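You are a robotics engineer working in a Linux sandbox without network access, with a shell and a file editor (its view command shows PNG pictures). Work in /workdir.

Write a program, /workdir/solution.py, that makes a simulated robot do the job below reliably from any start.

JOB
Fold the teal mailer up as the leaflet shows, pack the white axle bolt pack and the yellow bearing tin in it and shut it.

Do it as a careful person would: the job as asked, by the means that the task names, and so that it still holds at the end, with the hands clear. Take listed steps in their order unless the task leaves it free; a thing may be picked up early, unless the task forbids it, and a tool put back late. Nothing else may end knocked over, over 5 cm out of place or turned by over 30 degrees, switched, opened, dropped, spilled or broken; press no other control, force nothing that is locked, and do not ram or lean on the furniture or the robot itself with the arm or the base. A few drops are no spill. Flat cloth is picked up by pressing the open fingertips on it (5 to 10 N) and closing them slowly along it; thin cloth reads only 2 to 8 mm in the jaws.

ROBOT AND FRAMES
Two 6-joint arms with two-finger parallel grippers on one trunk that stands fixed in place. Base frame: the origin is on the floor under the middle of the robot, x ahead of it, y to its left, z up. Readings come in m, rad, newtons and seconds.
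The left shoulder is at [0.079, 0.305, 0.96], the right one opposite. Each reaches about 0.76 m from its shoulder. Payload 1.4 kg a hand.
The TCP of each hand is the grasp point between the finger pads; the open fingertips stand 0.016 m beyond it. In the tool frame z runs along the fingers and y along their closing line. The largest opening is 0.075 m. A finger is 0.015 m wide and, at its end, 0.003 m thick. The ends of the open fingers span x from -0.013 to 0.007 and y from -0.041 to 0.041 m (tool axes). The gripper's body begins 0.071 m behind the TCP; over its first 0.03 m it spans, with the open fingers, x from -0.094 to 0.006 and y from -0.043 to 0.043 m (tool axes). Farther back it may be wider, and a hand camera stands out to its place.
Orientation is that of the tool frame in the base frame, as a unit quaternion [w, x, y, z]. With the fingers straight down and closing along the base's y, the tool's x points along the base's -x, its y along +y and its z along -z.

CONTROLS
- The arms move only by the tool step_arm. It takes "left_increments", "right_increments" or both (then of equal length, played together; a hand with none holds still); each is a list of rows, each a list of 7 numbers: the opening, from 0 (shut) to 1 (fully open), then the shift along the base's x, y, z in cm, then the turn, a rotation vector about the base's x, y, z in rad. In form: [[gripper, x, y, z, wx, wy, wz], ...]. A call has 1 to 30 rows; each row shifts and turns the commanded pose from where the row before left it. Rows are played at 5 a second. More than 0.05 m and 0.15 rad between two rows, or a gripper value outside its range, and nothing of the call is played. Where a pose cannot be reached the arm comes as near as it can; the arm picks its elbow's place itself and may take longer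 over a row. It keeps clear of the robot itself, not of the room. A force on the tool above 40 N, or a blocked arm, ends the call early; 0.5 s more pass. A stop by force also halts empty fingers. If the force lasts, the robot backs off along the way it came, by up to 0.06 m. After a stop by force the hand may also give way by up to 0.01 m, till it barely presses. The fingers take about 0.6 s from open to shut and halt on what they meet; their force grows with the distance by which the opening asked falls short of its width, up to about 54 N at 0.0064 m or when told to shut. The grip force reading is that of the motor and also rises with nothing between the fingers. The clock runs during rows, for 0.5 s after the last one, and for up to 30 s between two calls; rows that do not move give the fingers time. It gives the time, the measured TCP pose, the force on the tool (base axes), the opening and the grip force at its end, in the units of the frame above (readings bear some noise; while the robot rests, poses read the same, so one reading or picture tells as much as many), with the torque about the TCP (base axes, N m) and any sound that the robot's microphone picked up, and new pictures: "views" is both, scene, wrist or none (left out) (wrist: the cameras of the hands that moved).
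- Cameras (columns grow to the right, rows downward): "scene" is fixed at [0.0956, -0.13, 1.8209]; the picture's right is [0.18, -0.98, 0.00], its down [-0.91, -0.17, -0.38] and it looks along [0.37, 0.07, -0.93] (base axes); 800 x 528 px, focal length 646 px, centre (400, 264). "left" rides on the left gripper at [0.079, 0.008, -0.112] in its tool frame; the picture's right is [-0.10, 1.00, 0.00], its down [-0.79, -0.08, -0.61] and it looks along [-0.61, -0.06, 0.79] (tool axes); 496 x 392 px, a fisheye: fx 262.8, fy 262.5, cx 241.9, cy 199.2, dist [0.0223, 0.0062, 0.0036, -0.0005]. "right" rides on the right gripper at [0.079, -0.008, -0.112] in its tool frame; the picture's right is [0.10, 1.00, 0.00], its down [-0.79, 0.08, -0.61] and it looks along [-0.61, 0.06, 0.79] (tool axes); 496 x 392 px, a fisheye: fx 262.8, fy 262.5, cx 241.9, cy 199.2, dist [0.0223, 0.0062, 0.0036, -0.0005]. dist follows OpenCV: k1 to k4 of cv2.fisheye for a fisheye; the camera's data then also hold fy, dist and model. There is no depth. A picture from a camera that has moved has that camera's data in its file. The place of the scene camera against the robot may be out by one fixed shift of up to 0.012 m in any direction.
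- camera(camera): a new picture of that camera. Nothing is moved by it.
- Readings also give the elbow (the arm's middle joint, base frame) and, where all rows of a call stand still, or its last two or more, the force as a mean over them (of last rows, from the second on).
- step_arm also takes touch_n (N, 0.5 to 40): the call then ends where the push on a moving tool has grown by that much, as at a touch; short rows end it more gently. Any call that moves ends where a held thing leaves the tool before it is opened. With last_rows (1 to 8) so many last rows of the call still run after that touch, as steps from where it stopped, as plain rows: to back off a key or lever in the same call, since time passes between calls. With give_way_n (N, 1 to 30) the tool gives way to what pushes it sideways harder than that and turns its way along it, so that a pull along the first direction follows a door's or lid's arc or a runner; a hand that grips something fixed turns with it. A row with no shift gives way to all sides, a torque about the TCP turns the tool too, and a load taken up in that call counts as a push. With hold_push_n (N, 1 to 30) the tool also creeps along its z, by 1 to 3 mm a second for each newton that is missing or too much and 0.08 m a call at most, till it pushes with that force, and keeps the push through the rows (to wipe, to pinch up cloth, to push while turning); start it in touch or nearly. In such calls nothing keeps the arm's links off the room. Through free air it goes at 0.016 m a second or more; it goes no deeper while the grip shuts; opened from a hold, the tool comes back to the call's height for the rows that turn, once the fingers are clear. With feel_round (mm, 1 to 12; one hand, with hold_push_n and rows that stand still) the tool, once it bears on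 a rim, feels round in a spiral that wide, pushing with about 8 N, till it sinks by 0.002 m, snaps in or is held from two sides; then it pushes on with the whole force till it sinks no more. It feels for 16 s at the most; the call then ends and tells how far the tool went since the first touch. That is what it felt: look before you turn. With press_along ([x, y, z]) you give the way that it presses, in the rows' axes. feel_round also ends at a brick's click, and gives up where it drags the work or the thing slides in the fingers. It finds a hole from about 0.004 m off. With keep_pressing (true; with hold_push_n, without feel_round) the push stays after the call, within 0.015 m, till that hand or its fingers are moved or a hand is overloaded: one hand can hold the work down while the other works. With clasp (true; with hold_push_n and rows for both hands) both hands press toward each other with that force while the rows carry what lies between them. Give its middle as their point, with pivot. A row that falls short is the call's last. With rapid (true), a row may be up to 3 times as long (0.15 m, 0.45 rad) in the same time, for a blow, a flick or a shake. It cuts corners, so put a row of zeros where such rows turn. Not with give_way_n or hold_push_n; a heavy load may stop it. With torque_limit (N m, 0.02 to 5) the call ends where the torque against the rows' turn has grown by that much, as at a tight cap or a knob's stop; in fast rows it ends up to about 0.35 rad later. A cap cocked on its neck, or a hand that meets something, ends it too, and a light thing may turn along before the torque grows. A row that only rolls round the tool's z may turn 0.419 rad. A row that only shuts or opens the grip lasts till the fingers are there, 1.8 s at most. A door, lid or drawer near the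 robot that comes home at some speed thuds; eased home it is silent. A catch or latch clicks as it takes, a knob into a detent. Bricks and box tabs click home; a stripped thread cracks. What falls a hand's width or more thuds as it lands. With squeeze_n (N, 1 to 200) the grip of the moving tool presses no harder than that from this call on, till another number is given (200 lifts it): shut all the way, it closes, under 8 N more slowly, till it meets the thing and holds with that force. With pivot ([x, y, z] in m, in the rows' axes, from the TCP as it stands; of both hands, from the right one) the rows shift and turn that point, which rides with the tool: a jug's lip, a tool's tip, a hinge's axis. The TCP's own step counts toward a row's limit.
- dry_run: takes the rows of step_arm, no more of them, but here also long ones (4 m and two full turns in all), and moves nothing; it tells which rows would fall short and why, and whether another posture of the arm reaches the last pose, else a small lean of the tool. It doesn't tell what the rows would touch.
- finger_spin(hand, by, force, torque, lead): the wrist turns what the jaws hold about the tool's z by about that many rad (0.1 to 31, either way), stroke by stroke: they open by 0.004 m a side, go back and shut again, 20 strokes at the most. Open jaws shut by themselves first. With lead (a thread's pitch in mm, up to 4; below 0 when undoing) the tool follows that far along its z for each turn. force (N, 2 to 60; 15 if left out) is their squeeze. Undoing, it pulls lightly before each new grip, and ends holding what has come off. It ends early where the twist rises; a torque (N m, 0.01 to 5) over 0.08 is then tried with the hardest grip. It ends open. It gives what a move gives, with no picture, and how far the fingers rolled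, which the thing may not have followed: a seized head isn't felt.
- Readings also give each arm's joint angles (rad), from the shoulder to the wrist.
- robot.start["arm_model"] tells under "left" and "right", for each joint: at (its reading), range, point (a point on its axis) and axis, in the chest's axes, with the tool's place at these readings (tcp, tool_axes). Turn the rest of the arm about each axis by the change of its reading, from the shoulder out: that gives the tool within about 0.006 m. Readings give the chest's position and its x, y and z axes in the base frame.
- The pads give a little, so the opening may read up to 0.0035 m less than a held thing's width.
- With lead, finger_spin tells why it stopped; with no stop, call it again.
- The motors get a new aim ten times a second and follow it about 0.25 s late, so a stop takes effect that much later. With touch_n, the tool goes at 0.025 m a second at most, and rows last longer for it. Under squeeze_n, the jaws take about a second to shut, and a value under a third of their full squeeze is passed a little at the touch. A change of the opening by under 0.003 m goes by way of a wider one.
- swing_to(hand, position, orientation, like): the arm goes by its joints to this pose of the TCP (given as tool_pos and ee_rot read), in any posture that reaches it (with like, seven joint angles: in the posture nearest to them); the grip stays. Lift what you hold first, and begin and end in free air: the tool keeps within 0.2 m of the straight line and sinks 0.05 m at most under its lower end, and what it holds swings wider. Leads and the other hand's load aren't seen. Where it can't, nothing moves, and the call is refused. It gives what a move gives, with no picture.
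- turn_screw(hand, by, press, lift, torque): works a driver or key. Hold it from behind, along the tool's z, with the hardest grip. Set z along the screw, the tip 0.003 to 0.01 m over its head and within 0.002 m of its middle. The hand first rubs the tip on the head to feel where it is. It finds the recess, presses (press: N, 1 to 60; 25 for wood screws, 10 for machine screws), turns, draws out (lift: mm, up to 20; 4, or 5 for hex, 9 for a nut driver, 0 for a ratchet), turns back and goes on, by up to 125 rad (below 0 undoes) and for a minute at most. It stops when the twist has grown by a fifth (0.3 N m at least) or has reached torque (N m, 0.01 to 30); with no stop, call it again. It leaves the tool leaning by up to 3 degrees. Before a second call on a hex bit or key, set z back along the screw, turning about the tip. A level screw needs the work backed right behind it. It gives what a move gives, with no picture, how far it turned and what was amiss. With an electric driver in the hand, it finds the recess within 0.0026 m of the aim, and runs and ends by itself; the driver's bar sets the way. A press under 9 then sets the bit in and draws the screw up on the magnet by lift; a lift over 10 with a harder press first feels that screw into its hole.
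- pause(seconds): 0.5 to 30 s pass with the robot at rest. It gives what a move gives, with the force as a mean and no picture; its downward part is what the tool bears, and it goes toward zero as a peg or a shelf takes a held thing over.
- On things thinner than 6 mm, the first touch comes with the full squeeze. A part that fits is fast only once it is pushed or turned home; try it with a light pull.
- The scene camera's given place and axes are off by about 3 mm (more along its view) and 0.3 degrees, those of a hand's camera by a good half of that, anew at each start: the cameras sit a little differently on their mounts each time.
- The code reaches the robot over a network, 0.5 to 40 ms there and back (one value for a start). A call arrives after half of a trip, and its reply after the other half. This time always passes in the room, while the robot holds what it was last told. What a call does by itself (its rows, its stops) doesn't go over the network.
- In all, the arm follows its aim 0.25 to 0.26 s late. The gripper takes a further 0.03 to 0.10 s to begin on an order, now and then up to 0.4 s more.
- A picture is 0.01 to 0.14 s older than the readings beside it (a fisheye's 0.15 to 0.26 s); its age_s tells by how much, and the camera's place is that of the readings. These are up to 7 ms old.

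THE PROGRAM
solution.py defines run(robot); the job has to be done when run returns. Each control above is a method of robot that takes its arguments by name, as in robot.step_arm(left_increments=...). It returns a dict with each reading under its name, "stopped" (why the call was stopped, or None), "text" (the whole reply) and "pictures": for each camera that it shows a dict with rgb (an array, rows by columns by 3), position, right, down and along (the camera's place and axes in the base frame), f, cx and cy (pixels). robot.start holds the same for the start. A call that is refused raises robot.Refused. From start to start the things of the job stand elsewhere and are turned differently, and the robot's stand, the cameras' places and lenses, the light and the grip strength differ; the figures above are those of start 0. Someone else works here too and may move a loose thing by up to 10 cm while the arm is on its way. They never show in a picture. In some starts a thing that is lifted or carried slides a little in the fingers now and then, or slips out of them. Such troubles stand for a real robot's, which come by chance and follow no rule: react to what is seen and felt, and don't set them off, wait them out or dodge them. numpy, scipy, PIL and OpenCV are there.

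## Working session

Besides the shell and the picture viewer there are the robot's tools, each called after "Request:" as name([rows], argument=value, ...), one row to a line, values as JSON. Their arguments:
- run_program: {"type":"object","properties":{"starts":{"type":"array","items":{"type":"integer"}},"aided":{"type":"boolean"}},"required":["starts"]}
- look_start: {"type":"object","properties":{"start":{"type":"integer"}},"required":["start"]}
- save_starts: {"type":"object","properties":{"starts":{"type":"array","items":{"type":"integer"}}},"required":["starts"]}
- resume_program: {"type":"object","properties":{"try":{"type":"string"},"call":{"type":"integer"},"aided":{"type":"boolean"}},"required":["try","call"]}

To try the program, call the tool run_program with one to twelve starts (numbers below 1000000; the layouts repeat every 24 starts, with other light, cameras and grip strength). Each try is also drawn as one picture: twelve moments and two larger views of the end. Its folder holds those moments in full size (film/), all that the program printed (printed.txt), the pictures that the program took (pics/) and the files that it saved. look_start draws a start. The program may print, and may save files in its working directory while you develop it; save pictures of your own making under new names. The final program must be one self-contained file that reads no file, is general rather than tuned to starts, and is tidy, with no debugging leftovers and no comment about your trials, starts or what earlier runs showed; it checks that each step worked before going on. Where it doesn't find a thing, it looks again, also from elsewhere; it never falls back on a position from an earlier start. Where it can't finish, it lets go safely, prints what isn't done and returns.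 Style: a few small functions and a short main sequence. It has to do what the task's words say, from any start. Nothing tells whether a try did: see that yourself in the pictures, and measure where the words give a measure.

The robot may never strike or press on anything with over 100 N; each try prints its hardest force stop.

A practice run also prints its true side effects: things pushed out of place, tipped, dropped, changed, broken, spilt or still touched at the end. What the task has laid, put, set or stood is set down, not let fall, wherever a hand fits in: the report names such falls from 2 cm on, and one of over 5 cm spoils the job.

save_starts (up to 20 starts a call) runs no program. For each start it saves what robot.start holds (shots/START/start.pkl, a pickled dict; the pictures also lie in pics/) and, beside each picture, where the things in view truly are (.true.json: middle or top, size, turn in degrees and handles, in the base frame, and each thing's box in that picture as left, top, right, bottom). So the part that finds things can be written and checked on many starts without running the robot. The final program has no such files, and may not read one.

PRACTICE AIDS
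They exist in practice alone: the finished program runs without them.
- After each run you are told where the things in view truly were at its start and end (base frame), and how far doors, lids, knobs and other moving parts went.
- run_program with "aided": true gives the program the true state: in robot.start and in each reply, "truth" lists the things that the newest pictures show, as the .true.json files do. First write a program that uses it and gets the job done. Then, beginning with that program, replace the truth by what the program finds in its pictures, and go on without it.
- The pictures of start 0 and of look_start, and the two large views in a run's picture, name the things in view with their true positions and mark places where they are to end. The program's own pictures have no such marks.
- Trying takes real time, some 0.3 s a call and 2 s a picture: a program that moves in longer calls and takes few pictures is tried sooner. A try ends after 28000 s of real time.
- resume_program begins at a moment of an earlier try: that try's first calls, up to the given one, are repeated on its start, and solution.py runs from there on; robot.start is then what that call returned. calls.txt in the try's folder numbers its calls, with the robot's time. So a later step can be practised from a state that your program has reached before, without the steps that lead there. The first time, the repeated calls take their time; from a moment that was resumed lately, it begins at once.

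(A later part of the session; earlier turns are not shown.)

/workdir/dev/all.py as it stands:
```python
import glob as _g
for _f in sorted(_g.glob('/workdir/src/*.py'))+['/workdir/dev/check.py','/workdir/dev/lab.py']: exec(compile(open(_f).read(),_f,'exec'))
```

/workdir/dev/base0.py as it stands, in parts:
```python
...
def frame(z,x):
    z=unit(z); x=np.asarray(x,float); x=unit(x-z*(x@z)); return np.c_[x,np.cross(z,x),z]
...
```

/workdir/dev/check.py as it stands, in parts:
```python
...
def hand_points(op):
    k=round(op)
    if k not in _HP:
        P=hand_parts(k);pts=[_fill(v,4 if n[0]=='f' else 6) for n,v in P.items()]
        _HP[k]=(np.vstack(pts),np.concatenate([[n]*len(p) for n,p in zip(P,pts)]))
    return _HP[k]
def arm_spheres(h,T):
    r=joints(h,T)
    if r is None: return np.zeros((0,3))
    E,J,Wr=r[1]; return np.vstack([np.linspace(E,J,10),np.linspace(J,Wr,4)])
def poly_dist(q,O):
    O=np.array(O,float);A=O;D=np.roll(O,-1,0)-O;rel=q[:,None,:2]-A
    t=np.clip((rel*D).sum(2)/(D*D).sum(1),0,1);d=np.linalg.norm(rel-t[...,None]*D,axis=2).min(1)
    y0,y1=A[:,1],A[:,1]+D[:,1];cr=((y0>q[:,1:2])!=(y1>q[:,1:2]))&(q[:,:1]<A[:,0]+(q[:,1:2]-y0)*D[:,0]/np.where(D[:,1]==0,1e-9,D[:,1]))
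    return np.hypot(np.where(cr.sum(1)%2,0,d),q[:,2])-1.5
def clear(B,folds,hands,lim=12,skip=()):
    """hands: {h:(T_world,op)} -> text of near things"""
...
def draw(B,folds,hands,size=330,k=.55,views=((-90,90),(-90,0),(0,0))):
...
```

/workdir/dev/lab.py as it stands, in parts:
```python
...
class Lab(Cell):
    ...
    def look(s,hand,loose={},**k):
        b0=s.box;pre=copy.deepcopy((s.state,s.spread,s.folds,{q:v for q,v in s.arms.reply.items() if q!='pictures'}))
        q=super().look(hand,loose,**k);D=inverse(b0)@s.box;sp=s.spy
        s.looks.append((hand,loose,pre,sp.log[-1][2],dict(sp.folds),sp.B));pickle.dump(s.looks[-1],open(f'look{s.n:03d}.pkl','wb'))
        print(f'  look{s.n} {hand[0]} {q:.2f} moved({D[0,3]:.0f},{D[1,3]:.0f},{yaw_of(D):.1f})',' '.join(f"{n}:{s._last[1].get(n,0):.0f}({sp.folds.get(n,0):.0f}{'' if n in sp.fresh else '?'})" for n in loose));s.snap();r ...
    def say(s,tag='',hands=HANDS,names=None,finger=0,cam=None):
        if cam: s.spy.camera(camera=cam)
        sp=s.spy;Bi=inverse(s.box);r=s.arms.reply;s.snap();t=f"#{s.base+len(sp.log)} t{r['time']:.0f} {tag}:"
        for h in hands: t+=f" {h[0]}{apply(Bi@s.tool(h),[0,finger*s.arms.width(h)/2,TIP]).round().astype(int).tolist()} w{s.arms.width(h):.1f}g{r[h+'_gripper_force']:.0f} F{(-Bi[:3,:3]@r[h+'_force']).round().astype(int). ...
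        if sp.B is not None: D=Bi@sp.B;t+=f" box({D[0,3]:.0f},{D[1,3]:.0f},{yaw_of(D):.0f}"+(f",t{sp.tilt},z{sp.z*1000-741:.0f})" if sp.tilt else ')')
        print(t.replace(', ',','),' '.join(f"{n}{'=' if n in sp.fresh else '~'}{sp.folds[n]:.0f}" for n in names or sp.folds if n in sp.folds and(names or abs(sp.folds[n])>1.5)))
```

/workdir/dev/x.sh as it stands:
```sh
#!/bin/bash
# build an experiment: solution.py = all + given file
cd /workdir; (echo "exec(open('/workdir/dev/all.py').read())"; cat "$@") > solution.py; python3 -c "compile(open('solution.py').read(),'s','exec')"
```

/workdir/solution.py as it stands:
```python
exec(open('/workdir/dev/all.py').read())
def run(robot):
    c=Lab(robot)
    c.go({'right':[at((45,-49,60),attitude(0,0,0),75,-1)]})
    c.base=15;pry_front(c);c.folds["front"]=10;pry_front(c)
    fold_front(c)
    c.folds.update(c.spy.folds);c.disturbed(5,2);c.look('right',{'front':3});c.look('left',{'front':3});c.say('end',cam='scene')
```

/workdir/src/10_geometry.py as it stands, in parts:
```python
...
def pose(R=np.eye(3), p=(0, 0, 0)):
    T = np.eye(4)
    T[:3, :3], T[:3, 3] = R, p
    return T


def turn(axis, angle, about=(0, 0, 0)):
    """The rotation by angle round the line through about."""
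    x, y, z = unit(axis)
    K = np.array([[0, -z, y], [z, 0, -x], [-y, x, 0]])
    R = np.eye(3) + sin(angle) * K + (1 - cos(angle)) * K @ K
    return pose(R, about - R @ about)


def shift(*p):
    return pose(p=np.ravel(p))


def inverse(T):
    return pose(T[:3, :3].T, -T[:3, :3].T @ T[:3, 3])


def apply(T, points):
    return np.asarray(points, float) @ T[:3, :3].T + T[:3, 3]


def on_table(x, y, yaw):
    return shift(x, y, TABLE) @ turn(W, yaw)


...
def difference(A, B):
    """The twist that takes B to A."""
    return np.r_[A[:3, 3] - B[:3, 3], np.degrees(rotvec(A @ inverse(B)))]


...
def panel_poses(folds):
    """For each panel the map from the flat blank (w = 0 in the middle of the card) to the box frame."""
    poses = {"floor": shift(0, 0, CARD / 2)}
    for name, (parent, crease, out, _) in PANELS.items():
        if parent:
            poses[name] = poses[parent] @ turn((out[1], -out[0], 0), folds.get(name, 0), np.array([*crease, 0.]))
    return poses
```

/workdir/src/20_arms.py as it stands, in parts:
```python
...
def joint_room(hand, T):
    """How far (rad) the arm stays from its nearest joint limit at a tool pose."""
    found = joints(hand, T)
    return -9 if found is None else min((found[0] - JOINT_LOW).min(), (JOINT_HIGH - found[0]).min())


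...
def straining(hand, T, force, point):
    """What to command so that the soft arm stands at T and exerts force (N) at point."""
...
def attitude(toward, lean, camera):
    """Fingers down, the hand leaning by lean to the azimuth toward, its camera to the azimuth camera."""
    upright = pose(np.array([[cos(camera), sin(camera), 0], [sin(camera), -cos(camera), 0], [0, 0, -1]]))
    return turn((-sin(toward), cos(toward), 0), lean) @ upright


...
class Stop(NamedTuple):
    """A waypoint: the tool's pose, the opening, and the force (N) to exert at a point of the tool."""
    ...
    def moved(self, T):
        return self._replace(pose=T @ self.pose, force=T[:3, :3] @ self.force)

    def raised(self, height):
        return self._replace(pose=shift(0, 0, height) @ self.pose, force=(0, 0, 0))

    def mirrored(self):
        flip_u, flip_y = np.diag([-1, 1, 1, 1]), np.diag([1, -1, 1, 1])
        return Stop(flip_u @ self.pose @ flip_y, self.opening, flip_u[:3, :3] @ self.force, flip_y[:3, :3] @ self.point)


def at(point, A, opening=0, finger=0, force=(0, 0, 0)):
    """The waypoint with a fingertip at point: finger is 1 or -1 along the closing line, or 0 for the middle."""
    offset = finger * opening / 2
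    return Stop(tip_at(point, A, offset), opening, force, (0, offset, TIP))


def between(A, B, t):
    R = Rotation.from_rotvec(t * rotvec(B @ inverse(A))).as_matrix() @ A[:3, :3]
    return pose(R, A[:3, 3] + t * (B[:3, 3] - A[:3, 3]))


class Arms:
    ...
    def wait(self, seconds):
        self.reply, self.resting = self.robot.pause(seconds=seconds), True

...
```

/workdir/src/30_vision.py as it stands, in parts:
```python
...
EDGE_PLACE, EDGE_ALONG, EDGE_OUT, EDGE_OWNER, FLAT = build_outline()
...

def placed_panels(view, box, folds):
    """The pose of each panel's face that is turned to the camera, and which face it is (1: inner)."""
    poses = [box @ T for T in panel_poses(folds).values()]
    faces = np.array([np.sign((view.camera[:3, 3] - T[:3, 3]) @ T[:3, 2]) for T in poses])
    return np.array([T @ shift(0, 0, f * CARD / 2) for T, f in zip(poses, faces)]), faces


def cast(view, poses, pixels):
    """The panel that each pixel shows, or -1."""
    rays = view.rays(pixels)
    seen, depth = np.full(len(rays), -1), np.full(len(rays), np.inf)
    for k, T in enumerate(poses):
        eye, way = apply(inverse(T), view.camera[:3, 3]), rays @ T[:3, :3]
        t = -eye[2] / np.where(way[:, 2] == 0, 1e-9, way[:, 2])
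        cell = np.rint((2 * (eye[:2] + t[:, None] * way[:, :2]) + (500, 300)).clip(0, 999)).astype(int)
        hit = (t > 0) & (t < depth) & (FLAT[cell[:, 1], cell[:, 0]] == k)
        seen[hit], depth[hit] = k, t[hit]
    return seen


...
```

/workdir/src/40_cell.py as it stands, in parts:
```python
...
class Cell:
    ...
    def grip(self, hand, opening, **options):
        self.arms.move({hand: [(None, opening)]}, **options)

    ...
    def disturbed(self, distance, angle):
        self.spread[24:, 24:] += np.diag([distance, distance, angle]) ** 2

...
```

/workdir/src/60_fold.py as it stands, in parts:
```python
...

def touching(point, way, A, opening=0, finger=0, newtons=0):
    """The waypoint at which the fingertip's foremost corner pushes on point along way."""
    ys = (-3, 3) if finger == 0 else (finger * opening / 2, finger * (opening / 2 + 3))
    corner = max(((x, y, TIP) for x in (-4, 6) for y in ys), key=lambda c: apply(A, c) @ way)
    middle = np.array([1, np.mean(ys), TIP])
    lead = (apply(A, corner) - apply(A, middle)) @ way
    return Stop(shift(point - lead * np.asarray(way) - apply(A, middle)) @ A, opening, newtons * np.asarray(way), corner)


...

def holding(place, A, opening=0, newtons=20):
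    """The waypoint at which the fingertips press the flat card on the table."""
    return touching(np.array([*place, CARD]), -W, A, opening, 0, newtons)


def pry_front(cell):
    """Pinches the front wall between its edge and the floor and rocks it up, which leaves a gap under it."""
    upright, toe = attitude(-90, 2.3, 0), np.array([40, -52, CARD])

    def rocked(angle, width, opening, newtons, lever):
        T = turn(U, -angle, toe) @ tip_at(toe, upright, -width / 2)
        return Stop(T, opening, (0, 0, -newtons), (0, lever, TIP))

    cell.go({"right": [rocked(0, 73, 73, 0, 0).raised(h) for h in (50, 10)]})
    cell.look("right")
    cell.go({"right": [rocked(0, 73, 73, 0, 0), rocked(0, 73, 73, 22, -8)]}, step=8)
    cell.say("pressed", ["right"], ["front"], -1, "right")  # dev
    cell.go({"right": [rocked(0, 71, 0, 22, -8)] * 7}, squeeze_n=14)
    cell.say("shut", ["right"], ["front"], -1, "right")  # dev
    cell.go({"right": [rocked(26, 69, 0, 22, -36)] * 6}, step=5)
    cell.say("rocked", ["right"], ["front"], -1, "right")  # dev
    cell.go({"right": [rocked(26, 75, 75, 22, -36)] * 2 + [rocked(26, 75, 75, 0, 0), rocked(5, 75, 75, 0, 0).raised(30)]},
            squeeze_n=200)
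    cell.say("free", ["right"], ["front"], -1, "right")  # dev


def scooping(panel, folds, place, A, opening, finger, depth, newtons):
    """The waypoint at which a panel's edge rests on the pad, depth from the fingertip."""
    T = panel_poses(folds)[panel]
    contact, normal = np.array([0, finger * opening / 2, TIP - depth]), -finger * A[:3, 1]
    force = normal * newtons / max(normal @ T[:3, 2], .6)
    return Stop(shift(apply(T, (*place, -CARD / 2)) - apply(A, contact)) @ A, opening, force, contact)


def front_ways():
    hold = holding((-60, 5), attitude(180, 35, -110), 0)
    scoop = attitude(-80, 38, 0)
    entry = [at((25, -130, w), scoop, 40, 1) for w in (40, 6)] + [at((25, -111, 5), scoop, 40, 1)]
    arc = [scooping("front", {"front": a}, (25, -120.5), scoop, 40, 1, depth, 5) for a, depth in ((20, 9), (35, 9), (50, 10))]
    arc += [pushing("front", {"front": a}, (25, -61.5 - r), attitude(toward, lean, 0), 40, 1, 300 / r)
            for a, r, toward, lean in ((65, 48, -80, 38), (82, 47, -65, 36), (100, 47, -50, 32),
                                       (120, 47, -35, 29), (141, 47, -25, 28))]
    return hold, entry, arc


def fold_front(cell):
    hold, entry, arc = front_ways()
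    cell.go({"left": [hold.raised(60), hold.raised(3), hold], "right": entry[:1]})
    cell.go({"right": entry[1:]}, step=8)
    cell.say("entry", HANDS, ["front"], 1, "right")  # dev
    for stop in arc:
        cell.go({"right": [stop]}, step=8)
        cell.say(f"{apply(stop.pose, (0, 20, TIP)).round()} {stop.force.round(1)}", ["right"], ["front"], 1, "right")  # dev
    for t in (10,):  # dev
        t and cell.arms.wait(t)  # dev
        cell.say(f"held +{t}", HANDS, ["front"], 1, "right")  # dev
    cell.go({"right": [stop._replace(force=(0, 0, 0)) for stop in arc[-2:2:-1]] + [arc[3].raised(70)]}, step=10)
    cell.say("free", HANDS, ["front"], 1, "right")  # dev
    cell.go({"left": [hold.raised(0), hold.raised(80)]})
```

```bash
cd /workdir && cat > src/50_touch.py <<'E'


# ---------------------------------------------------------------- fingers on card

def finger_corners(opening, finger):
    """Points along the edges of one finger, or of both for finger 0, in the tool frame."""
    up = np.arange(0, 61, 2.)
    back, thick = (np.interp(up, (0, 10, 20, 40, 60), t) for t in ((-4, -13, -22, -38, -58), (3, 5, 7, 11, 17)))
    sides = [s * (opening / 2 + thick) for s in (-1, 1)] if finger == 0 else \
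        [finger * (opening / 2 + t) for t in (0 * thick, thick)]
    return np.vstack([np.c_[x, y, TIP - up] for x in (back, 0 * up + 6) for y in sides])


def pushing(panel, folds, place, A, opening=0, finger=0, newtons=0, gap=0):
    """The waypoint at which a finger rests against a panel's outer face, its tip at that place of the blank."""
    T, tip = panel_poses(folds)[panel], np.array([0, finger * opening / 2, TIP])
    corners = finger_corners(opening, finger)
    local = apply(A, corners - tip) @ T[:3, :3] + (*place, 0)
    height = np.where(panel_at(local) >= 0, local[:, 2], -99)
    point = apply(T, (*place, -CARD / 2 - gap - height.max()))
    return Stop(shift(point - apply(A, tip)) @ A, opening, newtons * T[:3, 2], corners[height.argmax()])


def scooping(panel, folds, place, A, opening, finger, depth, newtons):
    """The waypoint at which a panel's edge lies on the pad, depth from the fingertip."""
    T = panel_poses(folds)[panel]
    contact, normal = np.array([0, finger * opening / 2, TIP - depth]), -finger * A[:3, 1]
    force = normal * newtons / max(normal @ T[:3, 2], .6)
    return Stop(shift(apply(T, (*place, -CARD / 2)) - apply(A, contact)) @ A, opening, force, contact)


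def holding(place, A, opening=0, newtons=22):
    """The waypoint at which the fingertips press the card onto the table."""
    lowest = apply(A, finger_corners(opening, 0) - (0, 0, TIP))[:, 2].min()
    return at((*place, CARD - lowest), A, opening, 0, (0, 0, -newtons))


def press_down(cell, hand, hold):
    cell.go({hand: [hold.raised(8), hold.raised(-2), hold]}, step=20)


def lift_off(cell, hand, hold, height=90):
    cell.go({hand: [hold.raised(-2), hold.raised(height)]}, step=20)
E
python3 - <<'E'
s=open('/workdir/src/30_vision.py').read()
s=s.replace('''def placed_panels(''','''def panel_at(places):
    """The panel at each place of the flat blank, or -1."""
    cell = np.rint((2 * places[:, :2] + (500, 300)).clip(0, 999)).astype(int)
    return FLAT[cell[:, 1], cell[:, 0]]


def placed_panels(''')
s=s.replace('''        cell = np.rint((2 * (eye[:2] + t[:, None] * way[:, :2]) + (500, 300)).clip(0, 999)).astype(int)
        hit = (t > 0) & (t < depth) & (FLAT[cell[:, 1], cell[:, 0]] == k)''','''        hit = (t > 0) & (t < depth) & (panel_at(eye + t[:, None] * way) == k)''')
open('/workdir/src/30_vision.py','w').write(s)
s=open('/workdir/src/20_arms.py').read()
s=s.replace('''    def raised(self, height):''','''    def eased(self):
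        return self._replace(force=(0, 0, 0))

    def raised(self, height):''')
open('/workdir/src/20_arms.py','w').write(s)
s=open('/workdir/src/60_fold.py').read()
a=s.index('def touching');b=s.index('def pry_front');s=s[:a]+s[b:]
a=s.index('def scooping');s=s[:a]+'''def front_ways():
    hold = holding((-52, 5), attitude(180, 35, -110))
    scoop = attitude(-80, 38, 0)
    entry = [at((22, -132, w), scoop, 40, 1) for w in (40, 9)] + [at((22, -111, 8), scoop, 40, 1)]
    arc = [scooping("front", {"front": a}, (22, -120.5), scoop, 40, 1, 11, 5) for a in (22, 36, 50)]
    arc += [pushing("front", {"front": a}, (22, -108), attitude(toward, lean, 0), 40, 1, 6.3)
            for a, toward, lean in ((65, -80, 38), (82, -65, 36), (100, -50, 32), (120, -35, 29), (138, -25, 28))]
    return hold, entry, arc


def fold_front(cell):
    hold, entry, arc = front_ways()
    cell.go({"left": [hold.raised(70)], "right": entry[:1]})
    press_down(cell, "left", hold)
    cell.go({"right": entry[1:] + arc}, step=8)
    cell.arms.wait(15)
    cell.say("held", HANDS, ["front"], 1, "right")  # dev
    cell.go({"right": [stop.eased() for stop in arc[-2:2:-1]] + [arc[3].raised(70)]}, step=10)
    lift_off(cell, "left", hold)


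def gripping_front(u, angle, camera):
    """The waypoint at which the open fingers stand astride the front wall."""
    lean = 90 - angle
    return at((u, -61.5 - 32 * cos(angle), CARD / 2 + 32 * sin(angle)), attitude(-90, lean, camera), 30)


def back_ways(front):
    grasp = gripping_front(-45, front, 180)
    tilted = grasp._replace(opening=0).moved(turn(V, -8, np.array([-221.5, 0, 0])))
    hold = holding((-80, -18), attitude(210, 30, 325))
    rod = attitude(0, 60, -90)
    entry = [at((175, 170, w), rod) for w in (60, 11)] + [at((112, 170, 11), rod)]
    arc = [pushing("lid", {"back": a}, (110, 170), attitude(0, lean, -90), 0, 0, 3)
           for a, lean in ((20, 60), (40, 60), (60, 60), (80, 58), (95, 55), (114, 55))]
    return grasp, tilted, hold, entry, arc


def fold_back(cell):
    grasp, tilted, hold, entry, arc = back_ways(cell.folds["front"])
    cell.go({"left": [grasp.raised(60), grasp], "right": entry[:2]})
    cell.say("astride", HANDS, ["front"], 0, "left")  # dev
    cell.grip("left", 0)
    cell.go({"left": [tilted]}, step=8)
    cell.say("tilted", HANDS, ["front", "back", "left outer"], 0, "right")  # dev
    cell.go({"right": entry[2:]}, step=12)
    cell.say("under", HANDS, ["front", "back"], 0, "right")  # dev
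    cell.go({"left": [grasp._replace(opening=0)], "right": arc[:1]}, step=8)
    cell.say("down", HANDS, ["front", "back", "lid", "right wing"], 0, "right")  # dev
    cell.go({"left": [grasp, grasp, grasp.raised(70), hold.raised(80)]})
    press_down(cell, "left", hold)
    cell.say("hold", HANDS, ["front", "back", "lid", "right wing"], 0, "right")  # dev
    for stop in arc[1:]:
        cell.go({"right": [stop]}, step=10)
        cell.say(f"{apply(stop.pose, (0, 0, TIP)).round()} {stop.force.round(1)}", ["right"], ["back", "lid", "right wing"], 0, "right")  # dev
    cell.arms.wait(20)
    cell.say("held", HANDS, ["back", "lid", "right wing", "left wing"], 0, "scene")  # dev
    cell.go({"right": [stop.eased() for stop in arc[-2:0:-1]] + [arc[1].eased().moved(shift(90, 0, 30))]}, step=15)
    lift_off(cell, "left", hold)
'''
open('/workdir/src/60_fold.py','w').write(s)
E
cat > dev/t.py <<'E'
exec(open('/workdir/dev/all.py').read())
grasp,tilted,hold,entry,arc=back_ways(80)
for x in (385,475):
  B=on_table(x,0,-90)
  print(clear(B,{'front':80},{'left':(B@grasp.pose,30),'right':(B@entry[1].pose,0)}))
  for a,st in zip((20,40,60,80,95,114),arc):
    print(x,a,apply(st.pose,(0,0,TIP)).round(),st.point.round(),clear(B,{'front':80,'back':a},{'left':(B@hold.pose,0),'right':(B@st.pose,st.opening)}))
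E
python3 dev/t.py
```

```text
l room 0.96 | r room -9.00 | hands 243
385 20 [110. 173.  12.] [  6.  10. -20.] l room 0.67 (floor:-0) [left front ear:body=6] [left outer:f+2=12] | r room -9.00 [right wing:f+2=1] | hands 261
385 40 [110. 162.  51.] [  6.  11. -22.] l room 0.67 (floor:-0) [left front ear:body=6] [left outer:f+2=12] | r room 0.49 [right wing:f+2=0] | hands 257
385 60 [110. 134.  85.] [  6.  11. -22.] l room 0.67 (floor:-0) [left front ear:body=6] [left outer:f+2=12] | r room 0.49 [right wing:f+2=0] | hands 243
385 80 [110.  93. 106.] [  6.  11. -22.] l room 0.67 (floor:-0) [left front ear:body=6] [left outer:f+2=12] | r room 0.53 [right wing:f+2=-0] | hands 221
385 95 [110.  60. 110.] [ 6. -3. 16.] l room 0.67 (floor:-0) [left front ear:body=6] [left outer:f+2=12] | r room 0.58 [right wing:f-2=1] | hands 209
385 114 [110.  25. 104.] [ 6. -3. 16.] l room 0.67 (floor:-0) [left front ear:body=6] [left wing:body=2] [left outer:f+2=12] | r room 0.58 [right wing:f-2=3] | hands 190
l room 0.84 | r room -9.00 | hands 243
475 20 [110. 173.  12.] [  6.  10. -20.] l room 0.75 (floor:-0) [left front ear:body=6] [left outer:f+2=12] | r room -9.00 [right wing:f+2=1] | hands 261
475 40 [110. 162.  51.] [  6.  11. -22.] l room 0.75 (floor:-0) [left front ear:body=6] [left outer:f+2=12] | r room -9.00 [right wing:f+2=0] | hands 257
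475 60 [110. 134.  85.] [  6.  11. -22.] l room 0.75 (floor:-0) [left front ear:body=6] [left outer:f+2=12] | r room -9.00 [right wing:f+2=0] | hands 243
475 80 [110.  93. 106.] [  6.  11. -22.] l room 0.75 (floor:-0) [left front ear:body=6] [left outer:f+2=12] | r room -9.00 [right wing:f+2=-0] | hands 221
475 95 [110.  60. 110.] [ 6. -3. 16.] l room 0.75 (floor:-0) [left front ear:body=6] [left outer:f+2=12] | r room 0.46 [right wing:f-2=1] | hands 209
475 114 [110.  25. 104.] [ 6. -3. 16.] l room 0.75 (floor:-0) [left front ear:body=6] [left wing:body=2] [left outer:f+2=12] | r room 0.58 [right wing:f-2=3] | hands 190
```

```bash
cd /workdir && cat > dev/t.py <<'E'
exec(open('/workdir/dev/all.py').read())
B=on_table(430,0,-90)
for v in (150,165,180):
  for tw in (0,-15,-30,-45,-60):
    print(v,tw,[(cam,round(joint_room('right',B@at((110,v,11),attitude(tw,60,tw+cam)).pose),2)) for cam in(-90,-120,-150,90)])
import json,glob
for s in range(24):
    t=json.load(open(glob.glob(f'shots/{s}/pics/*scene*.true.json')[0]))['things']
    print(s,[(q['name'][:9],q['centre'][:2],q['yaw']) for q in t if q['name'] in('teal mailer','white axle bolt pack','yellow bearing tin')])
E
python3 dev/t.py | sed 's/np.float64//g'
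```

```text
150 0 [(-90, -9), (-120, -9), (-150, -9), (90, (-0.95))]
150 -15 [(-90, (0.57)), (-120, (0.56)), (-150, (0.48)), (90, (-0.42))]
150 -30 [(-90, (0.73)), (-120, (0.62)), (-150, (0.09)), (90, (-0.04))]
150 -45 [(-90, (0.87)), (-120, (0.35)), (-150, (-0.18)), (90, (0.22))]
150 -60 [(-90, (0.67)), (-120, (0.14)), (-150, (-0.4)), (90, (0.42))]
165 0 [(-90, -9), (-120, -9), (-150, -9), (90, (-0.95))]
165 -15 [(-90, (0.57)), (-120, (0.56)), (-150, (0.48)), (90, (-0.42))]
165 -30 [(-90, (0.73)), (-120, (0.62)), (-150, (0.09)), (90, (-0.04))]
165 -45 [(-90, (0.87)), (-120, (0.35)), (-150, (-0.18)), (90, (0.21))]
165 -60 [(-90, (0.67)), (-120, (0.14)), (-150, (-0.4)), (90, (0.42))]
180 0 [(-90, -9), (-120, -9), (-150, -9), (90, (-0.96))]
180 -15 [(-90, (0.57)), (-120, (0.56)), (-150, (0.48)), (90, (-0.43))]
180 -30 [(-90, (0.73)), (-120, (0.62)), (-150, (0.1)), (90, (-0.05))]
180 -45 [(-90, (0.88)), (-120, (0.36)), (-150, (-0.18)), (90, (0.21))]
180 -60 [(-90, (0.67)), (-120, (0.15)), (-150, (-0.39)), (90, (0.41))]
0 [('teal mail', [0.464, -0.208], -88.0), ('white axl', [0.382, -0.481], 13.0), ('yellow be', [0.441, 0.241], -148.0)]
1 [('teal mail', [0.412, -0.049], -120.0), ('white axl', [0.381, -0.437], -165.0), ('yellow be', [0.49, 0.273], -167.0)]
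2 [('teal mail', [0.376, 0.098], -113.0), ('white axl', [0.557, -0.159], 22.0), ('yellow be', [0.471, 0.331], -158.0)]
3 [('teal mail', [0.503, 0.061], 168.0), ('white axl', [0.374, -0.32], -26.0), ('yellow be', [0.438, 0.344], -52.0)]
4 [('teal mail', [0.408, -0.007], -87.0), ('white axl', [0.44, -0.298], -17.0), ('yellow be', [0.468, 0.393], 156.0)]
5 [('teal mail', [0.401, 0.064], -75.0), ('white axl', [0.302, -0.374], -42.0), ('yellow be', [0.481, 0.37], -168.0)]
6 [('teal mail', [0.405, -0.028], -103.0), ('white axl', [0.352, -0.374], -59.0), ('yellow be', [0.458, 0.228], -31.0)]
7 [('teal mail', [0.455, 0.002], -40.0), ('white axl', [0.518, -0.286], -170.0), ('yellow be', [0.342, 0.319], 63.0)]
8 [('teal mail', [0.444, 0.015], -178.0), ('white axl', [0.311, -0.257], -109.0), ('yellow be', [0.414, 0.347], -84.0)]
9 [('teal mail', [0.438, -0.069], -112.0), ('white axl', [0.449, -0.402], -73.0), ('yellow be', [0.535, 0.235], 67.0)]
10 [('teal mail', [0.496, -0.168], -22.0), ('white axl', [0.459, -0.336], -126.0), ('yellow be', [0.35, 0.033], 110.0)]
11 [('teal mail', [0.416, 0.013], -59.0), ('white axl', [0.354, -0.237], -150.0), ('yellow be', [0.409, 0.446], 170.0)]
12 [('teal mail', [0.444, -0.102], -40.0), ('white axl', [0.454, -0.33], -134.0), ('yellow be', [0.594, 0.246], 165.0)]
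13 [('teal mail', [0.459, 0.045], -95.0), ('white axl', [0.505, -0.324], 34.0), ('yellow be', [0.44, 0.318], -172.0)]
14 [('teal mail', [0.456, -0.012], 130.0), ('white axl', [0.491, -0.299], 10.0), ('yellow be', [0.502, 0.314], -117.0)]
15 [('teal mail', [0.555, 0.056], 57.0), ('white axl', [0.411, -0.368], 22.0), ('yellow be', [0.419, 0.319], 92.0)]
16 [('teal mail', [0.415, -0.007], -91.0), ('white axl', [0.531, -0.309], -92.0), ('yellow be', [0.551, 0.237], 142.0)]
17 [('teal mail', [0.435, -0.026], -84.0), ('white axl', [0.382, -0.457], 125.0), ('yellow be', [0.396, 0.294], -65.0)]
18 [('teal mail', [0.503, 0.051], -138.0), ('white axl', [0.458, -0.333], 113.0), ('yellow be', [0.552, 0.285], -50.0)]
19 [('teal mail', [0.441, -0.072], 31.0), ('white axl', [0.31, -0.311], 17.0), ('yellow be', [0.486, 0.287], -128.0)]
20 [('teal mail', [0.413, -0.085], -124.0), ('white axl', [0.431, -0.38], -166.0), ('yellow be', [0.616, 0.332], -154.0)]
21 [('teal mail', [0.376, -0.039], -112.0), ('white axl', [0.619, -0.283], 136.0), ('yellow be', [0.493, 0.261], 113.0)]
22 [('teal mail', [0.38, -0.128], -66.0), ('white axl', [0.332, -0.472], 141.0), ('yellow be', [0.485, 0.183], -94.0)]
23 [('teal mail', [0.471, -0.057], -126.0), ('white axl', [0.454, -0.407], -25.0), ('yellow be', [0.507, 0.187], 114.0)]
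```

```bash
cd /workdir && python3 - <<'E'
s=open('/workdir/src/60_fold.py').read()
s=s.replace('rod = attitude(0, 60, -90)','rod = attitude(-20, 60, -110)')
s=s.replace('''attitude(0, lean, -90), 0, 0, 3)
           for a, lean in ((20, 60), (40, 60), (60, 60), (80, 58), (95, 55), (114, 55))]''','''attitude(toward, 60, toward - 90), 0, 0, 3)
           for a, toward in ((20, -20), (40, -16), (60, -9), (80, -3), (95, 0), (114, 0))]''')
s=s.replace('entry = [at((175, 170, w), rod)','entry = [at((175, 150, w), rod)')
s=s.replace('hold = holding((-80, -18), attitude(210, 30, 325))','hold = holding((-75, -20), attitude(215, 25, 335))')
open('/workdir/src/60_fold.py','w').write(s)
E
cat > dev/t.py <<'E'
exec(open('/workdir/dev/all.py').read())
grasp,tilted,hold,entry,arc=back_ways(80)
for x in (430,):
  B=on_table(x,0,-90)
  print(clear(B,{'front':80},{'left':(B@grasp.pose,30),'right':(B@entry[1].pose,0)}))
  for a,st in zip((20,40,60,80,95,114),arc):
    print(x,a,apply(st.pose,(0,0,TIP)).round(),st.point.round(),clear(B,{'front':80,'back':a},{'left':(B@hold.pose,0),'right':(B@st.pose,st.opening)}))
E
python3 dev/t.py
cat > dev/e11.py <<'E'
def run(robot):
    c=Lab(robot)
    c.go({'right':[at((150,-20,130),attitude(0,30,-90))],'left':[at((-60,-20,130),attitude(180,10,180))]})
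    fold_back(c)
    c.folds.update(c.spy.folds);c.disturbed(5,2);c.look('right',{'back':3});c.look('left',{'back':3});c.say('end',cam='scene')
E
dev/x.sh dev/e11.py
```

```text
l room 0.91 | r room 0.55 | hands 190
430 20 [110. 174.   9.] [  6.  10. -20.] l room 0.52 (floor:-0) [left front ear:body=6] | r room 0.61 [right wing:f+2=2] | hands 231
430 40 [110. 167.  45.] [  6.  12. -26.] l room 0.52 (floor:-0) [left front ear:body=6] | r room 0.57 [right wing:f+2=1] | hands 231
430 60 [110. 137.  83.] [  6.  11. -22.] l room 0.52 (floor:-0) [left front ear:body=6] | r room 0.53 [right wing:f+2=-1] | hands 233
430 80 [110.  94. 106.] [  6.  11. -22.] l room 0.52 (floor:-0) [left front ear:body=6] | r room 0.50 [right wing:f+2=0] | hands 210
430 95 [110.  60. 110.] [ 6. -3. 16.] l room 0.52 (floor:-0) [left front ear:body=6] | r room 0.49 [right wing:f-2=1] | hands 185
430 114 [110.  25. 104.] [ 6. -3. 16.] l room 0.52 (floor:-0) [left front ear:body=6] [left wing:body=3] | r room 0.49 [right wing:f-2=3] | hands 164
```

Request:
resume_program(try="029_start4", call=66, aided=true)

```text
start 4: the program ran to its end; ended at 129 s after 31 calls; force stops 1, the hardest at 42 N; side effects: none; picture: runs/030_start4/film.png
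truly, at the start (base frame, m): teal mailer middle [0.408, -0.007, 0.741], turned -87.0 degrees; white axle bolt pack middle [0.44, -0.298, 0.751], turned -17.0 degrees; teal mailer inside top [0.412, -0.006, 0.743], turned -87.0 degrees; yellow bearing tin middle [0.468, 0.393, 0.75], turned 156.0 degrees; teal mailer right front ear middle [0.325, -0.133, 0.741], turned to -0.0 degrees (shut 90.0, open 0.0); teal mailer left inner wall middle [0.398, 0.186, 0.741], turned to 0.0 degrees (shut 90.0, open 0.0); teal mailer front wall middle [0.318, -0.011, 0.741], turned to 0.0 degrees (shut 90.0, open 0.0); teal mailer left wall top middle [0.4, 0.154, 0.741], turned to 0.0 degrees (shut 90.0, open 0.0); teal mailer left front ear middle [0.313, 0.111, 0.741], turned to -0.0 degrees (shut 90.0, open 0.0); teal mailer left outer wall middle [0.402, 0.121, 0.741], turned to 0.0 degrees (shut 90.0, open 0.0); teal mailer right outer wall middle [0.415, -0.134, 0.741], turned to 0.0 degrees (shut 90.0, open 0.0); teal mailer right wall top middle [0.417, -0.167, 0.741], turned to 0.0 degrees (shut 90.0, open 0.0); teal mailer right inner wall middle [0.418, -0.199, 0.741], turned to 0.0 degrees (shut 90.0, open 0.0); teal mailer left back ear middle [0.492, 0.12, 0.741], turned to 0.0 degrees (shut 90.0, open 0.0); teal mailer right back ear middle [0.504, -0.124, 0.741], turned to 0.0 degrees (shut 90.0, open 0.0); teal mailer back wall middle [0.499, -0.002, 0.741], turned to -0.0 degrees (shut 90.0, open 0.0)
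truly, at the end (base frame, m): teal mailer middle [0.416, -0.003, 0.742], turned -81.0 degrees; white axle bolt pack middle [0.44, -0.298, 0.751], turned -17.0 degrees; teal mailer inside top [0.42, -0.002, 0.743], turned -81.0 degrees; yellow bearing tin middle [0.468, 0.393, 0.75], turned 156.0 degrees; teal mailer right back ear middle [0.524, -0.109, 0.742], turned to 0.0 degrees (shut 90.0, open 0.0); teal mailer left front ear middle [0.331, 0.108, 0.769], turned to -1.1 degrees (shut 90.0, open 0.0); teal mailer right lid wing middle [0.613, -0.082, 0.742], turned to 0.5 degrees (shut 90.0, open 0.0); teal mailer left outer wall middle [0.396, 0.124, 0.742], turned to 0.4 degrees (shut 90.0, open 0.0); teal mailer front wall middle [0.35, -0.013, 0.77], turned to 80.0 degrees (shut 90.0, open 0.0); teal mailer left wall top middle [0.391, 0.156, 0.742], turned to 0.8 degrees (shut 90.0, open 0.0); teal mailer right wall top middle [0.441, -0.162, 0.742], turned to 0.0 degrees (shut 90.0, open 0.0); teal mailer right inner wall middle [0.446, -0.193, 0.742], turned to 0.0 degrees (shut 90.0, open 0.0); teal mailer right outer wall middle [0.436, -0.129, 0.742], turned to 0.0 degrees (shut 90.0, open 0.0); teal mailer left inner wall middle [0.386, 0.188, 0.743], turned to 0.5 degrees (shut 90.0, open 0.0); teal mailer left back ear middle [0.485, 0.132, 0.742], turned to 1.2 degrees (shut 90.0, open 0.0); teal mailer back wall middle [0.506, 0.012, 0.742], turned to -0.0 degrees (shut 90.0, open 0.0)
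truly, parts that move: teal mailer right front ear turns from 90 (shut) to 0 (open) degrees: -0 at the start, -2.7 to -0 on the way, -1.2 at the end; teal mailer left inner wall turns from 90 (shut) to 0 (open) degrees: 0 at the start, 0 to 0.5 on the way, 0.5 at the end; teal mailer front wall turns from 90 (shut) to 0 (open) degrees: 0 at the start, 0 to 135.8 on the way, 80 at the end; teal mailer left wall top turns from 90 (shut) to 0 (open) degrees: 0 at the start, -0.1 to 0.9 on the way, 0.8 at the end; teal mailer left front ear turns from 90 (shut) to 0 (open) degrees: -0 at the start, -2.7 to -0 on the way, -1.1 at the end; teal mailer left outer wall turns from 90 (shut) to 0 (open) degrees: 0 at the start, 0 to 2.1 on the way, 0.4 at the end; teal mailer right outer wall turns from 90 (shut) to 0 (open) degrees: 0 at the start, -0.1 to 0.5 on the way, 0 at the end; teal mailer right wall top turns from 90 (shut) to 0 (open) degrees: 0 at the start, 0 to 0 on the way, 0 at the end
resumed 66
#69 t80 astride: l[-44,-66,36] w30.2g0 F[1,1,-2] D[1.3,0.1,-2.5] r[172,145,8] w0.1g40 F[3,8,-3] D[-1.0,9.2,-4.5] box(-4,-4,0) front=80
#72 t82 tilted: l[-54,-69,55] w2.2g52 F[-5,-3,1] D[-0.2,0.3,0.9] r[172,145,8] w0.1g40 F[1,3,-1] D[-1.0,9.1,-4.5] box(-9,-5,-1,t7,z23) front=77 back=0 left outer=2
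#74 t84 under: l[-55,-69,55] w2.2g52 F[-3,-1,1] D[-0.1,0.4,0.9] r[112,167,12] w0.1g40 F[-1,-1,1] D[-3.3,10.8,-5.4] box(-9,-5,-1,t7,z22) front=77 back=0
#76 t85 down: l[-47,-66,36] w2.2g52 F[6,4,-1] D[1.7,-0.1,-2.6] r[110,173,20] w0.1g40 F[-1,0,0] D[-3.9,11.1,-4.5] box(-7,1,0,t7,z9) front=86 back=0 lid=-0 right wing=2
  | stopped in row 12 (left hand): the force on the tool passed its limit at 42 N (the readings are from after the stop); the commanded pose is now the me
#79 t94 hold: l[-67,-14,8] w0.0g0 F[0,-1,-2] D[0.0,0.0,0.0] r[112,173,15] w0.1g40 F[0,0,0] D[-3.9,11.1,-4.3] box(-7,3,1,t3,z6) front=80 back=1 lid=1 right wing=3
#81 t95 [110. 167.  45.] [ 0.  -1.9  2.3]: r[111,167,54] w0.1g40 F[-1,-10,1] D[-5.0,14.0,-5.9] box(-9,5,3) back=-0 lid=0 right wing=1
#83 t97 [110. 137.  83.] [ 0.  -2.6  1.5]: r[111,132,84] w0.1g40 F[-2,-7,1] D[-11.4,35.2,-13.2] box(-9,5,3) back=-0 lid~0 right wing=1
#85 t98 [110.  94. 106.] [ 0.  -3.   0.5]: r[111,81,94] w0.1g40 F[2,5,1] D[-8.0,22.5,-7.3] box(-9,5,3) back=-0 lid~0 right wing~1
#87 t100 [110.  60. 110.] [ 0.  -3.  -0.3]: r[112,47,97] w0.1g40 F[2,7,0] D[-4.6,10.0,-2.8] box(-9,5,3) back=-0 lid~0 right wing~1
#89 t101 [110.  25. 104.] [ 0.  -2.7 -1.2]: r[112,12,88] w0.1g40 F[0,-1,-1] D[-2.6,5.3,-1.1] box(-9,5,3) back=-0 lid~0 right wing~1
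#91 t122 held: l[-71,-14,6] w0.0g0 F[1,0,-4] D[-0.3,-0.1,0.4] r[112,12,89] w0.1g40 F[0,-1,1] D[-2.5,5.4,-1.2] box(-9,5,3) back=-0 lid~0 right wing~1 left wing~0
LIMIT right [ 610. -205.  822.] -9
  | right hand out of reach, approached as far as the arm can: row 18 (row 18: the arm is stretched; short by 0.012 m and 0.0 rad)
  look1 r 0.42 moved(0,0,-0.0) back:2(-0)
  look2 l 0.92 moved(-3,4,3.4) back:-0(-0)
#97 t129 end: l[-83,-31,79] w0.0g0 F[1,0,2] D[-0.9,0.8,3.9] r[152,148,35] w0.1g40 F[0,-5,2] D[0.0,0.0,0.0] box(-7,-0,-0) front=80
```

```bash
cd /workdir && cat > dev/fake.py <<'E'
# offline run of the job's motions: joint room and clearances (dev only)
import sys
_REC={}
def _wrap(f):
    def g(panel,folds,*a,**k):
        st=f(panel,folds,*a,**k);_REC[st.pose.round(3).tobytes()]=dict(folds);_REC[st.mirrored().pose.round(3).tobytes()]={n.replace('right','left'):v for n,v in folds.items()};return st
    return g
pushing=_wrap(pushing);scooping=_wrap(scooping)
class FakeArms:
    def __init__(s): s.opening={h:75 for h in HANDS}
    def wait(s,t): pass
    def width(s,h): return s.opening[h]
class Fake:
    def __init__(s,x=430,y=0,yaw=-90,folds={},lim=8,quiet=False):
        s.box=on_table(x,y,yaw);s.folds=dict(folds);s.now=dict(folds);s.arms=FakeArms();s.lim=lim;s.quiet=quiet;s.frames=[];s._f=dict(folds)
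        s.T={h:s.box@at((SIDE[h]*200,-30,150),attitude(90-90*SIDE[h],20,-90)).pose for h in HANDS}
    def tool(s,h): return s.T[h]
    def look(s,*a,**k): return 1
    def check(s,*a,**k): return True
    def disturbed(s,*a): pass
    def say(s,*a,**k): pass
    def grip(s,h,o,**k): s.arms.opening[h]=o
    def go(s,ways,step=35,frame=None,**o):
        F=s.box if frame is None else frame;worst={}
        for n,v in s.folds.items():
            if s._f.get(n)!=v: s.now[n]=v
        s._f=dict(s.folds)
        def note(k,d,i):
            if k not in worst or d<worst[k][0]: worst[k]=(d,i)
        for i in range(max(map(len,ways.values()))):
            st={h:w[i].moved(F) for h,w in ways.items() if i<len(w)};rec=[_REC.get(w[i].pose.round(3).tobytes()) for h,w in ways.items() if i<len(w)]
            f0=dict(s.now)
            for r in rec:
                if r: s.now.update(r)
            n=max(1,min(8,int(max(max(np.linalg.norm(d[:3])/15,np.linalg.norm(d[3:])/10) for d in [difference(q.pose,s.T[h]) for h,q in st.items()]))))
            for h,q in st.items():
                s.arms.opening[h]=q.opening if q.opening is not None else s.arms.opening[h]
                note(h[0]+' room',100*joint_room(h,straining(h,q.pose,q.force,apply(q.pose,q.point))),i)
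            for t in np.arange(1,n+1)/n:
                T={h:between(s.T[h],st[h].pose,t) if h in st else s.T[h] for h in HANDS};f={k:f0.get(k,0)+t*(v-f0.get(k,0)) for k,v in s.now.items()};PP=panel_poses(f);Wd={}
                for h in HANDS:
                    pts,names=hand_points(s.arms.opening[h]);w=apply(T[h],pts);sp=arm_spheres(h,T[h]);Wd[h]=(w,sp)
                    if h not in st and not any(rec): continue
                    note(h[0]+' room',100*joint_room(h,T[h]),i)
                    far=np.array([m[0]!='f' or m[2] not in'01' for m in names]);j=np.argmin(np.where(far,w[:,2],9e9));note(f'{h[0]} table',w[j,2]-TABLE,f'{i}{names[j]}')
                    for m,(_,_,_,O) in PANELS.items():
                        Ti=inverse(s.box@PP[m]);q=apply(Ti,w);near=abs(q[:,2])<s.lim+2
                        if near.any():
                            d=poly_dist(q[near],O);j=np.argmin(d)
                            if m!='floor' or far[near][j]: note(f'{h[0]} {m}',d[j],f'{i}{names[near][j]}')
                        if len(sp): note(f'{h[0]} {m}',poly_dist(apply(Ti,sp),O).min()-38,f'{i}arm')
                from scipy.spatial import cKDTree as K
                (a,sa),(b,sb)=Wd.values();d=K(a).query(b)[0].min()
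                if len(sa) and len(sb): d=min(d,K(sa).query(b)[0].min()-38,K(sb).query(a)[0].min()-38,K(sa).query(sb)[0].min()-76)
                note('hands',d,i)
            for h,q in st.items(): s.T[h]=q.pose
            s.frames.append((dict(s.now),{h:(s.T[h],s.arms.opening[h]) for h in HANDS}))
        fr=sys._getframe(1);fr=fr.f_back if fr.f_code.co_name in('press_down','lift_off','both') else fr
        t=' '.join(f'[{k} {d:.0f} @{i}]' for k,(d,i) in worst.items() if d<(30 if k=='hands' else 15 if 'room' in k else s.lim))
        if t or not s.quiet: print(f'{fr.f_code.co_name}:{fr.f_lineno} ({len(s.frames)-1})',t)
        return True
    def show(s,idx,**k): cv2.imwrite('/tmp/v.png',np.hstack([draw(s.box,*s.frames[i],**k) for i in idx]))
E
python3 - <<'E'
s=open('/workdir/src/20_arms.py').read()
s=s.replace('''    def eased(self):''','''    def plus(self, *force):
        return self._replace(force=np.add(self.force, force))

    def eased(self):''')
open('/workdir/src/20_arms.py','w').write(s)
s=open('/workdir/src/50_touch.py').read()
s=s.replace('newtons=22','newtons=20')
open('/workdir/src/50_touch.py','w').write(s)
s=open('/workdir/src/60_fold.py').read()
a=s.index('def back_ways');s=s[:a]+'''def behind_lid(angle, u, newtons):
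    """The waypoint at which the right hand's shut fingers, coming from the side, bear on the back of the lid."""
    toward = np.interp(angle, (20, 90), (-20, 0))
    return pushing("lid", {"back": angle}, (u, 170), attitude(toward, 60, toward - 90), 0, 0, newtons)


def raise_back(cell):
    """Tilts the blank by its front wall to get a finger under the wing, then lifts the back wall by it."""
    grasp = gripping_front(-45, cell.folds["front"], 180)
    gripped = grasp._replace(opening=0)
    hold = holding((-15, 20), attitude(200, 35, -100))
    rod = attitude(-20, 60, -110)
    cell.go({"left": [grasp.raised(60), grasp], "right": [at((170, 150, w), rod) for w in (70, 13)]})
    cell.grip("left", 0)
    cell.go({"left": [gripped.moved(turn(V, -9, np.array([-221.5, 0, 0])))]}, step=8)
    cell.go({"right": [at((106, 172, 12), rod)]}, step=12)
    cell.say("under", HANDS, ["front", "back"], 0, "right")  # dev
    cell.go({"left": [gripped.raised(3)]}, step=8)
    cell.say("down", HANDS, ["front", "back", "lid", "right wing"], 0, "right")  # dev
    cell.go({"left": [grasp, grasp, grasp.raised(70), hold.raised(80), hold.raised(25)]})
    cell.go({"left": [hold.raised(-2), hold], "right": [behind_lid(18, 106, 2).plus(-1, 0, 0)]}, step=8)
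    cell.say("hold", HANDS, ["front", "back", "lid", "right wing"], 0, "right")  # dev
    for stop in [behind_lid(a, 106, 3).plus(-1.5 * cos(a), 0, 0) for a in (35, 55, 75, 95)]:
        cell.go({"right": [stop]}, step=10)
        cell.say(f"{apply(stop.pose, (0, 0, TIP)).round()} {stop.force.round(1)}", ["right"], ["back", "lid", "right wing"], 0, "scene")  # dev
    cell.arms.wait(3)
    cell.go({"right": [behind_lid(a, 106, 0) for a in (70, 40)]}, step=12)
    cell.folds["back"] = 47
    lift_off(cell, "left", hold)
    cell.say("relaxed", HANDS, ["back", "lid", "right wing"], 0, "scene")  # dev


def fold_back(cell):
    hold = holding((-150, -15), attitude(180, 30, 180), 75, 24)
    cell.go({"left": [hold.raised(90)], "right": [behind_lid(40, 90, 0)]})
    press_down(cell, "left", hold)
    for stop in [behind_lid(a, 85, n).plus(0, 0, -1.2 * (a > 90)) for a, n in ((55, .5), (75, 1.7), (95, 2.7), (115, 2.7), (137, 2.2))]:
        cell.go({"right": [stop]}, step=10)
        cell.say(f"{apply(stop.pose, (0, 0, TIP)).round()} {stop.force.round(1)}", ["right"], ["back", "lid", "right wing"], 0, "scene")  # dev
    cell.arms.wait(15)
    cell.say("held", HANDS, ["back", "lid", "right wing", "left wing"], 0, "scene")  # dev
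    cell.go({"right": [behind_lid(a, 85, 0) for a in (115, 95, 72)] + [behind_lid(72, 190, 0)]}, step=15)
    cell.folds["back"] = 80
    lift_off(cell, "left", hold)
'''
s=s.replace('''    lift_off(cell, "left", hold)


def gripping_front''','''    cell.folds["front"] = 80
    lift_off(cell, "left", hold)


def gripping_front''')
open('/workdir/src/60_fold.py','w').write(s)
E
cat > dev/t.py <<'E'
exec(open('/workdir/dev/all.py').read());exec(open('/workdir/dev/fake.py').read())
c=Fake(430,quiet=True)
pry_front(c);c.folds['front']=16;fold_front(c);raise_back(c);fold_back(c)
E
time python3 dev/t.py
```

```text
pry_front:15 (3) [r front 3 @0f+0]
pry_front:17 (10) [r front -1 @0f+0]
pry_front:19 (16) [r front 5 @0f-0]
fold_front:40 (34) [r front -1 @1f+0]
fold_front:43 (39) [r front -0 @3f+0]
raise_back:66 (43) [hands 10 @0]
raise_back:68 (44) [l front 0 @0f-0]
raise_back:69 (45) [r right wing 6 @0f-0]
raise_back:71 (46) [l front -1 @0f-0]
raise_back:74 (53) [l left front ear 8 @0cam] [r table 6 @0f-2] [r right wing 0 @0f+2]
raise_back:77 (54) [r right wing -0 @0f+3]
raise_back:77 (55) [l lid 7 @0body] [l left wing 7 @0body] [r right wing -1 @0f+3]
raise_back:77 (56) [l lid -1 @0body] [l left wing -1 @0body] [r right wing -0 @0f+3]
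raise_back:77 (57) [l back -1 @0f+3] [l lid -11 @0arm] [l tuck -5 @0arm] [l left wing -19 @0arm] [r right wing 0 @0f-0]
raise_back:80 (59) [l back 1 @0f+3] [l lid -1 @0body] [l left wing -1 @0body] [r right wing -1 @1f+3]
raise_back:82 (61) [l left front ear 8 @0cam]
fold_back:88 (62) [r right wing -0 @0f+4]
fold_back:89 (65) [l left front ear 5 @1f-0] [l left outer -1 @1f-0] [l left top 1 @1f-0] [l left inner 6 @1f-0]
fold_back:91 (66) [l left front ear 5 @0f-0] [l left outer 0 @0f-0] [l left top 1 @0f-0] [l left inner 7 @0f-0] [r right wing -1 @0f+4]
fold_back:91 (67) [l left front ear 5 @0f-0] [l left outer 0 @0f-0] [l left top 1 @0f-0] [l left inner 7 @0f-0] [r right wing -1 @0f+4]
fold_back:91 (68) [l left front ear 5 @0f-0] [l left outer 0 @0f-0] [l left top 1 @0f-0] [l left inner 7 @0f-0] [r lid 0 @0f-0] [r right wing 0 @0f-0]
fold_back:91 (69) [l left front ear 5 @0f-0] [l left wing -1 @0body] [l left outer 0 @0f-0] [l left top 1 @0f-0] [l left inner 7 @0f-0] [r lid -0 @0f-0] [r right wing -0 @0f-0]
fold_back:91 (70) [l left front ear 5 @0f-0] [l left back ear -1 @0f+1] [l left wing -1 @0f-4] [l left outer 0 @0f-0] [l left top 1 @0f-0] [l left inner 7 @0f-0] [r lid -0 @0f-0] [r right wing -0 @0f-0]
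fold_back:95 (74) [l left front ear 5 @0f-0] [l left back ear 2 @0f+2] [l left wing -1 @1body] [l left outer 0 @0f-0] [l left top 1 @0f-0] [l left inner 7 @0f-0] [r lid -0 @0f-0] [r right wing -1 @3f+1]
fold_back:97 (76) [l left front ear 5 @0f-0] [l left outer -1 @0f-0] [l left top 1 @0f-0] [l left inner 6 @0f-0]
real	0m7.346s
user	0m6.513s
sys	0m0.240s
```

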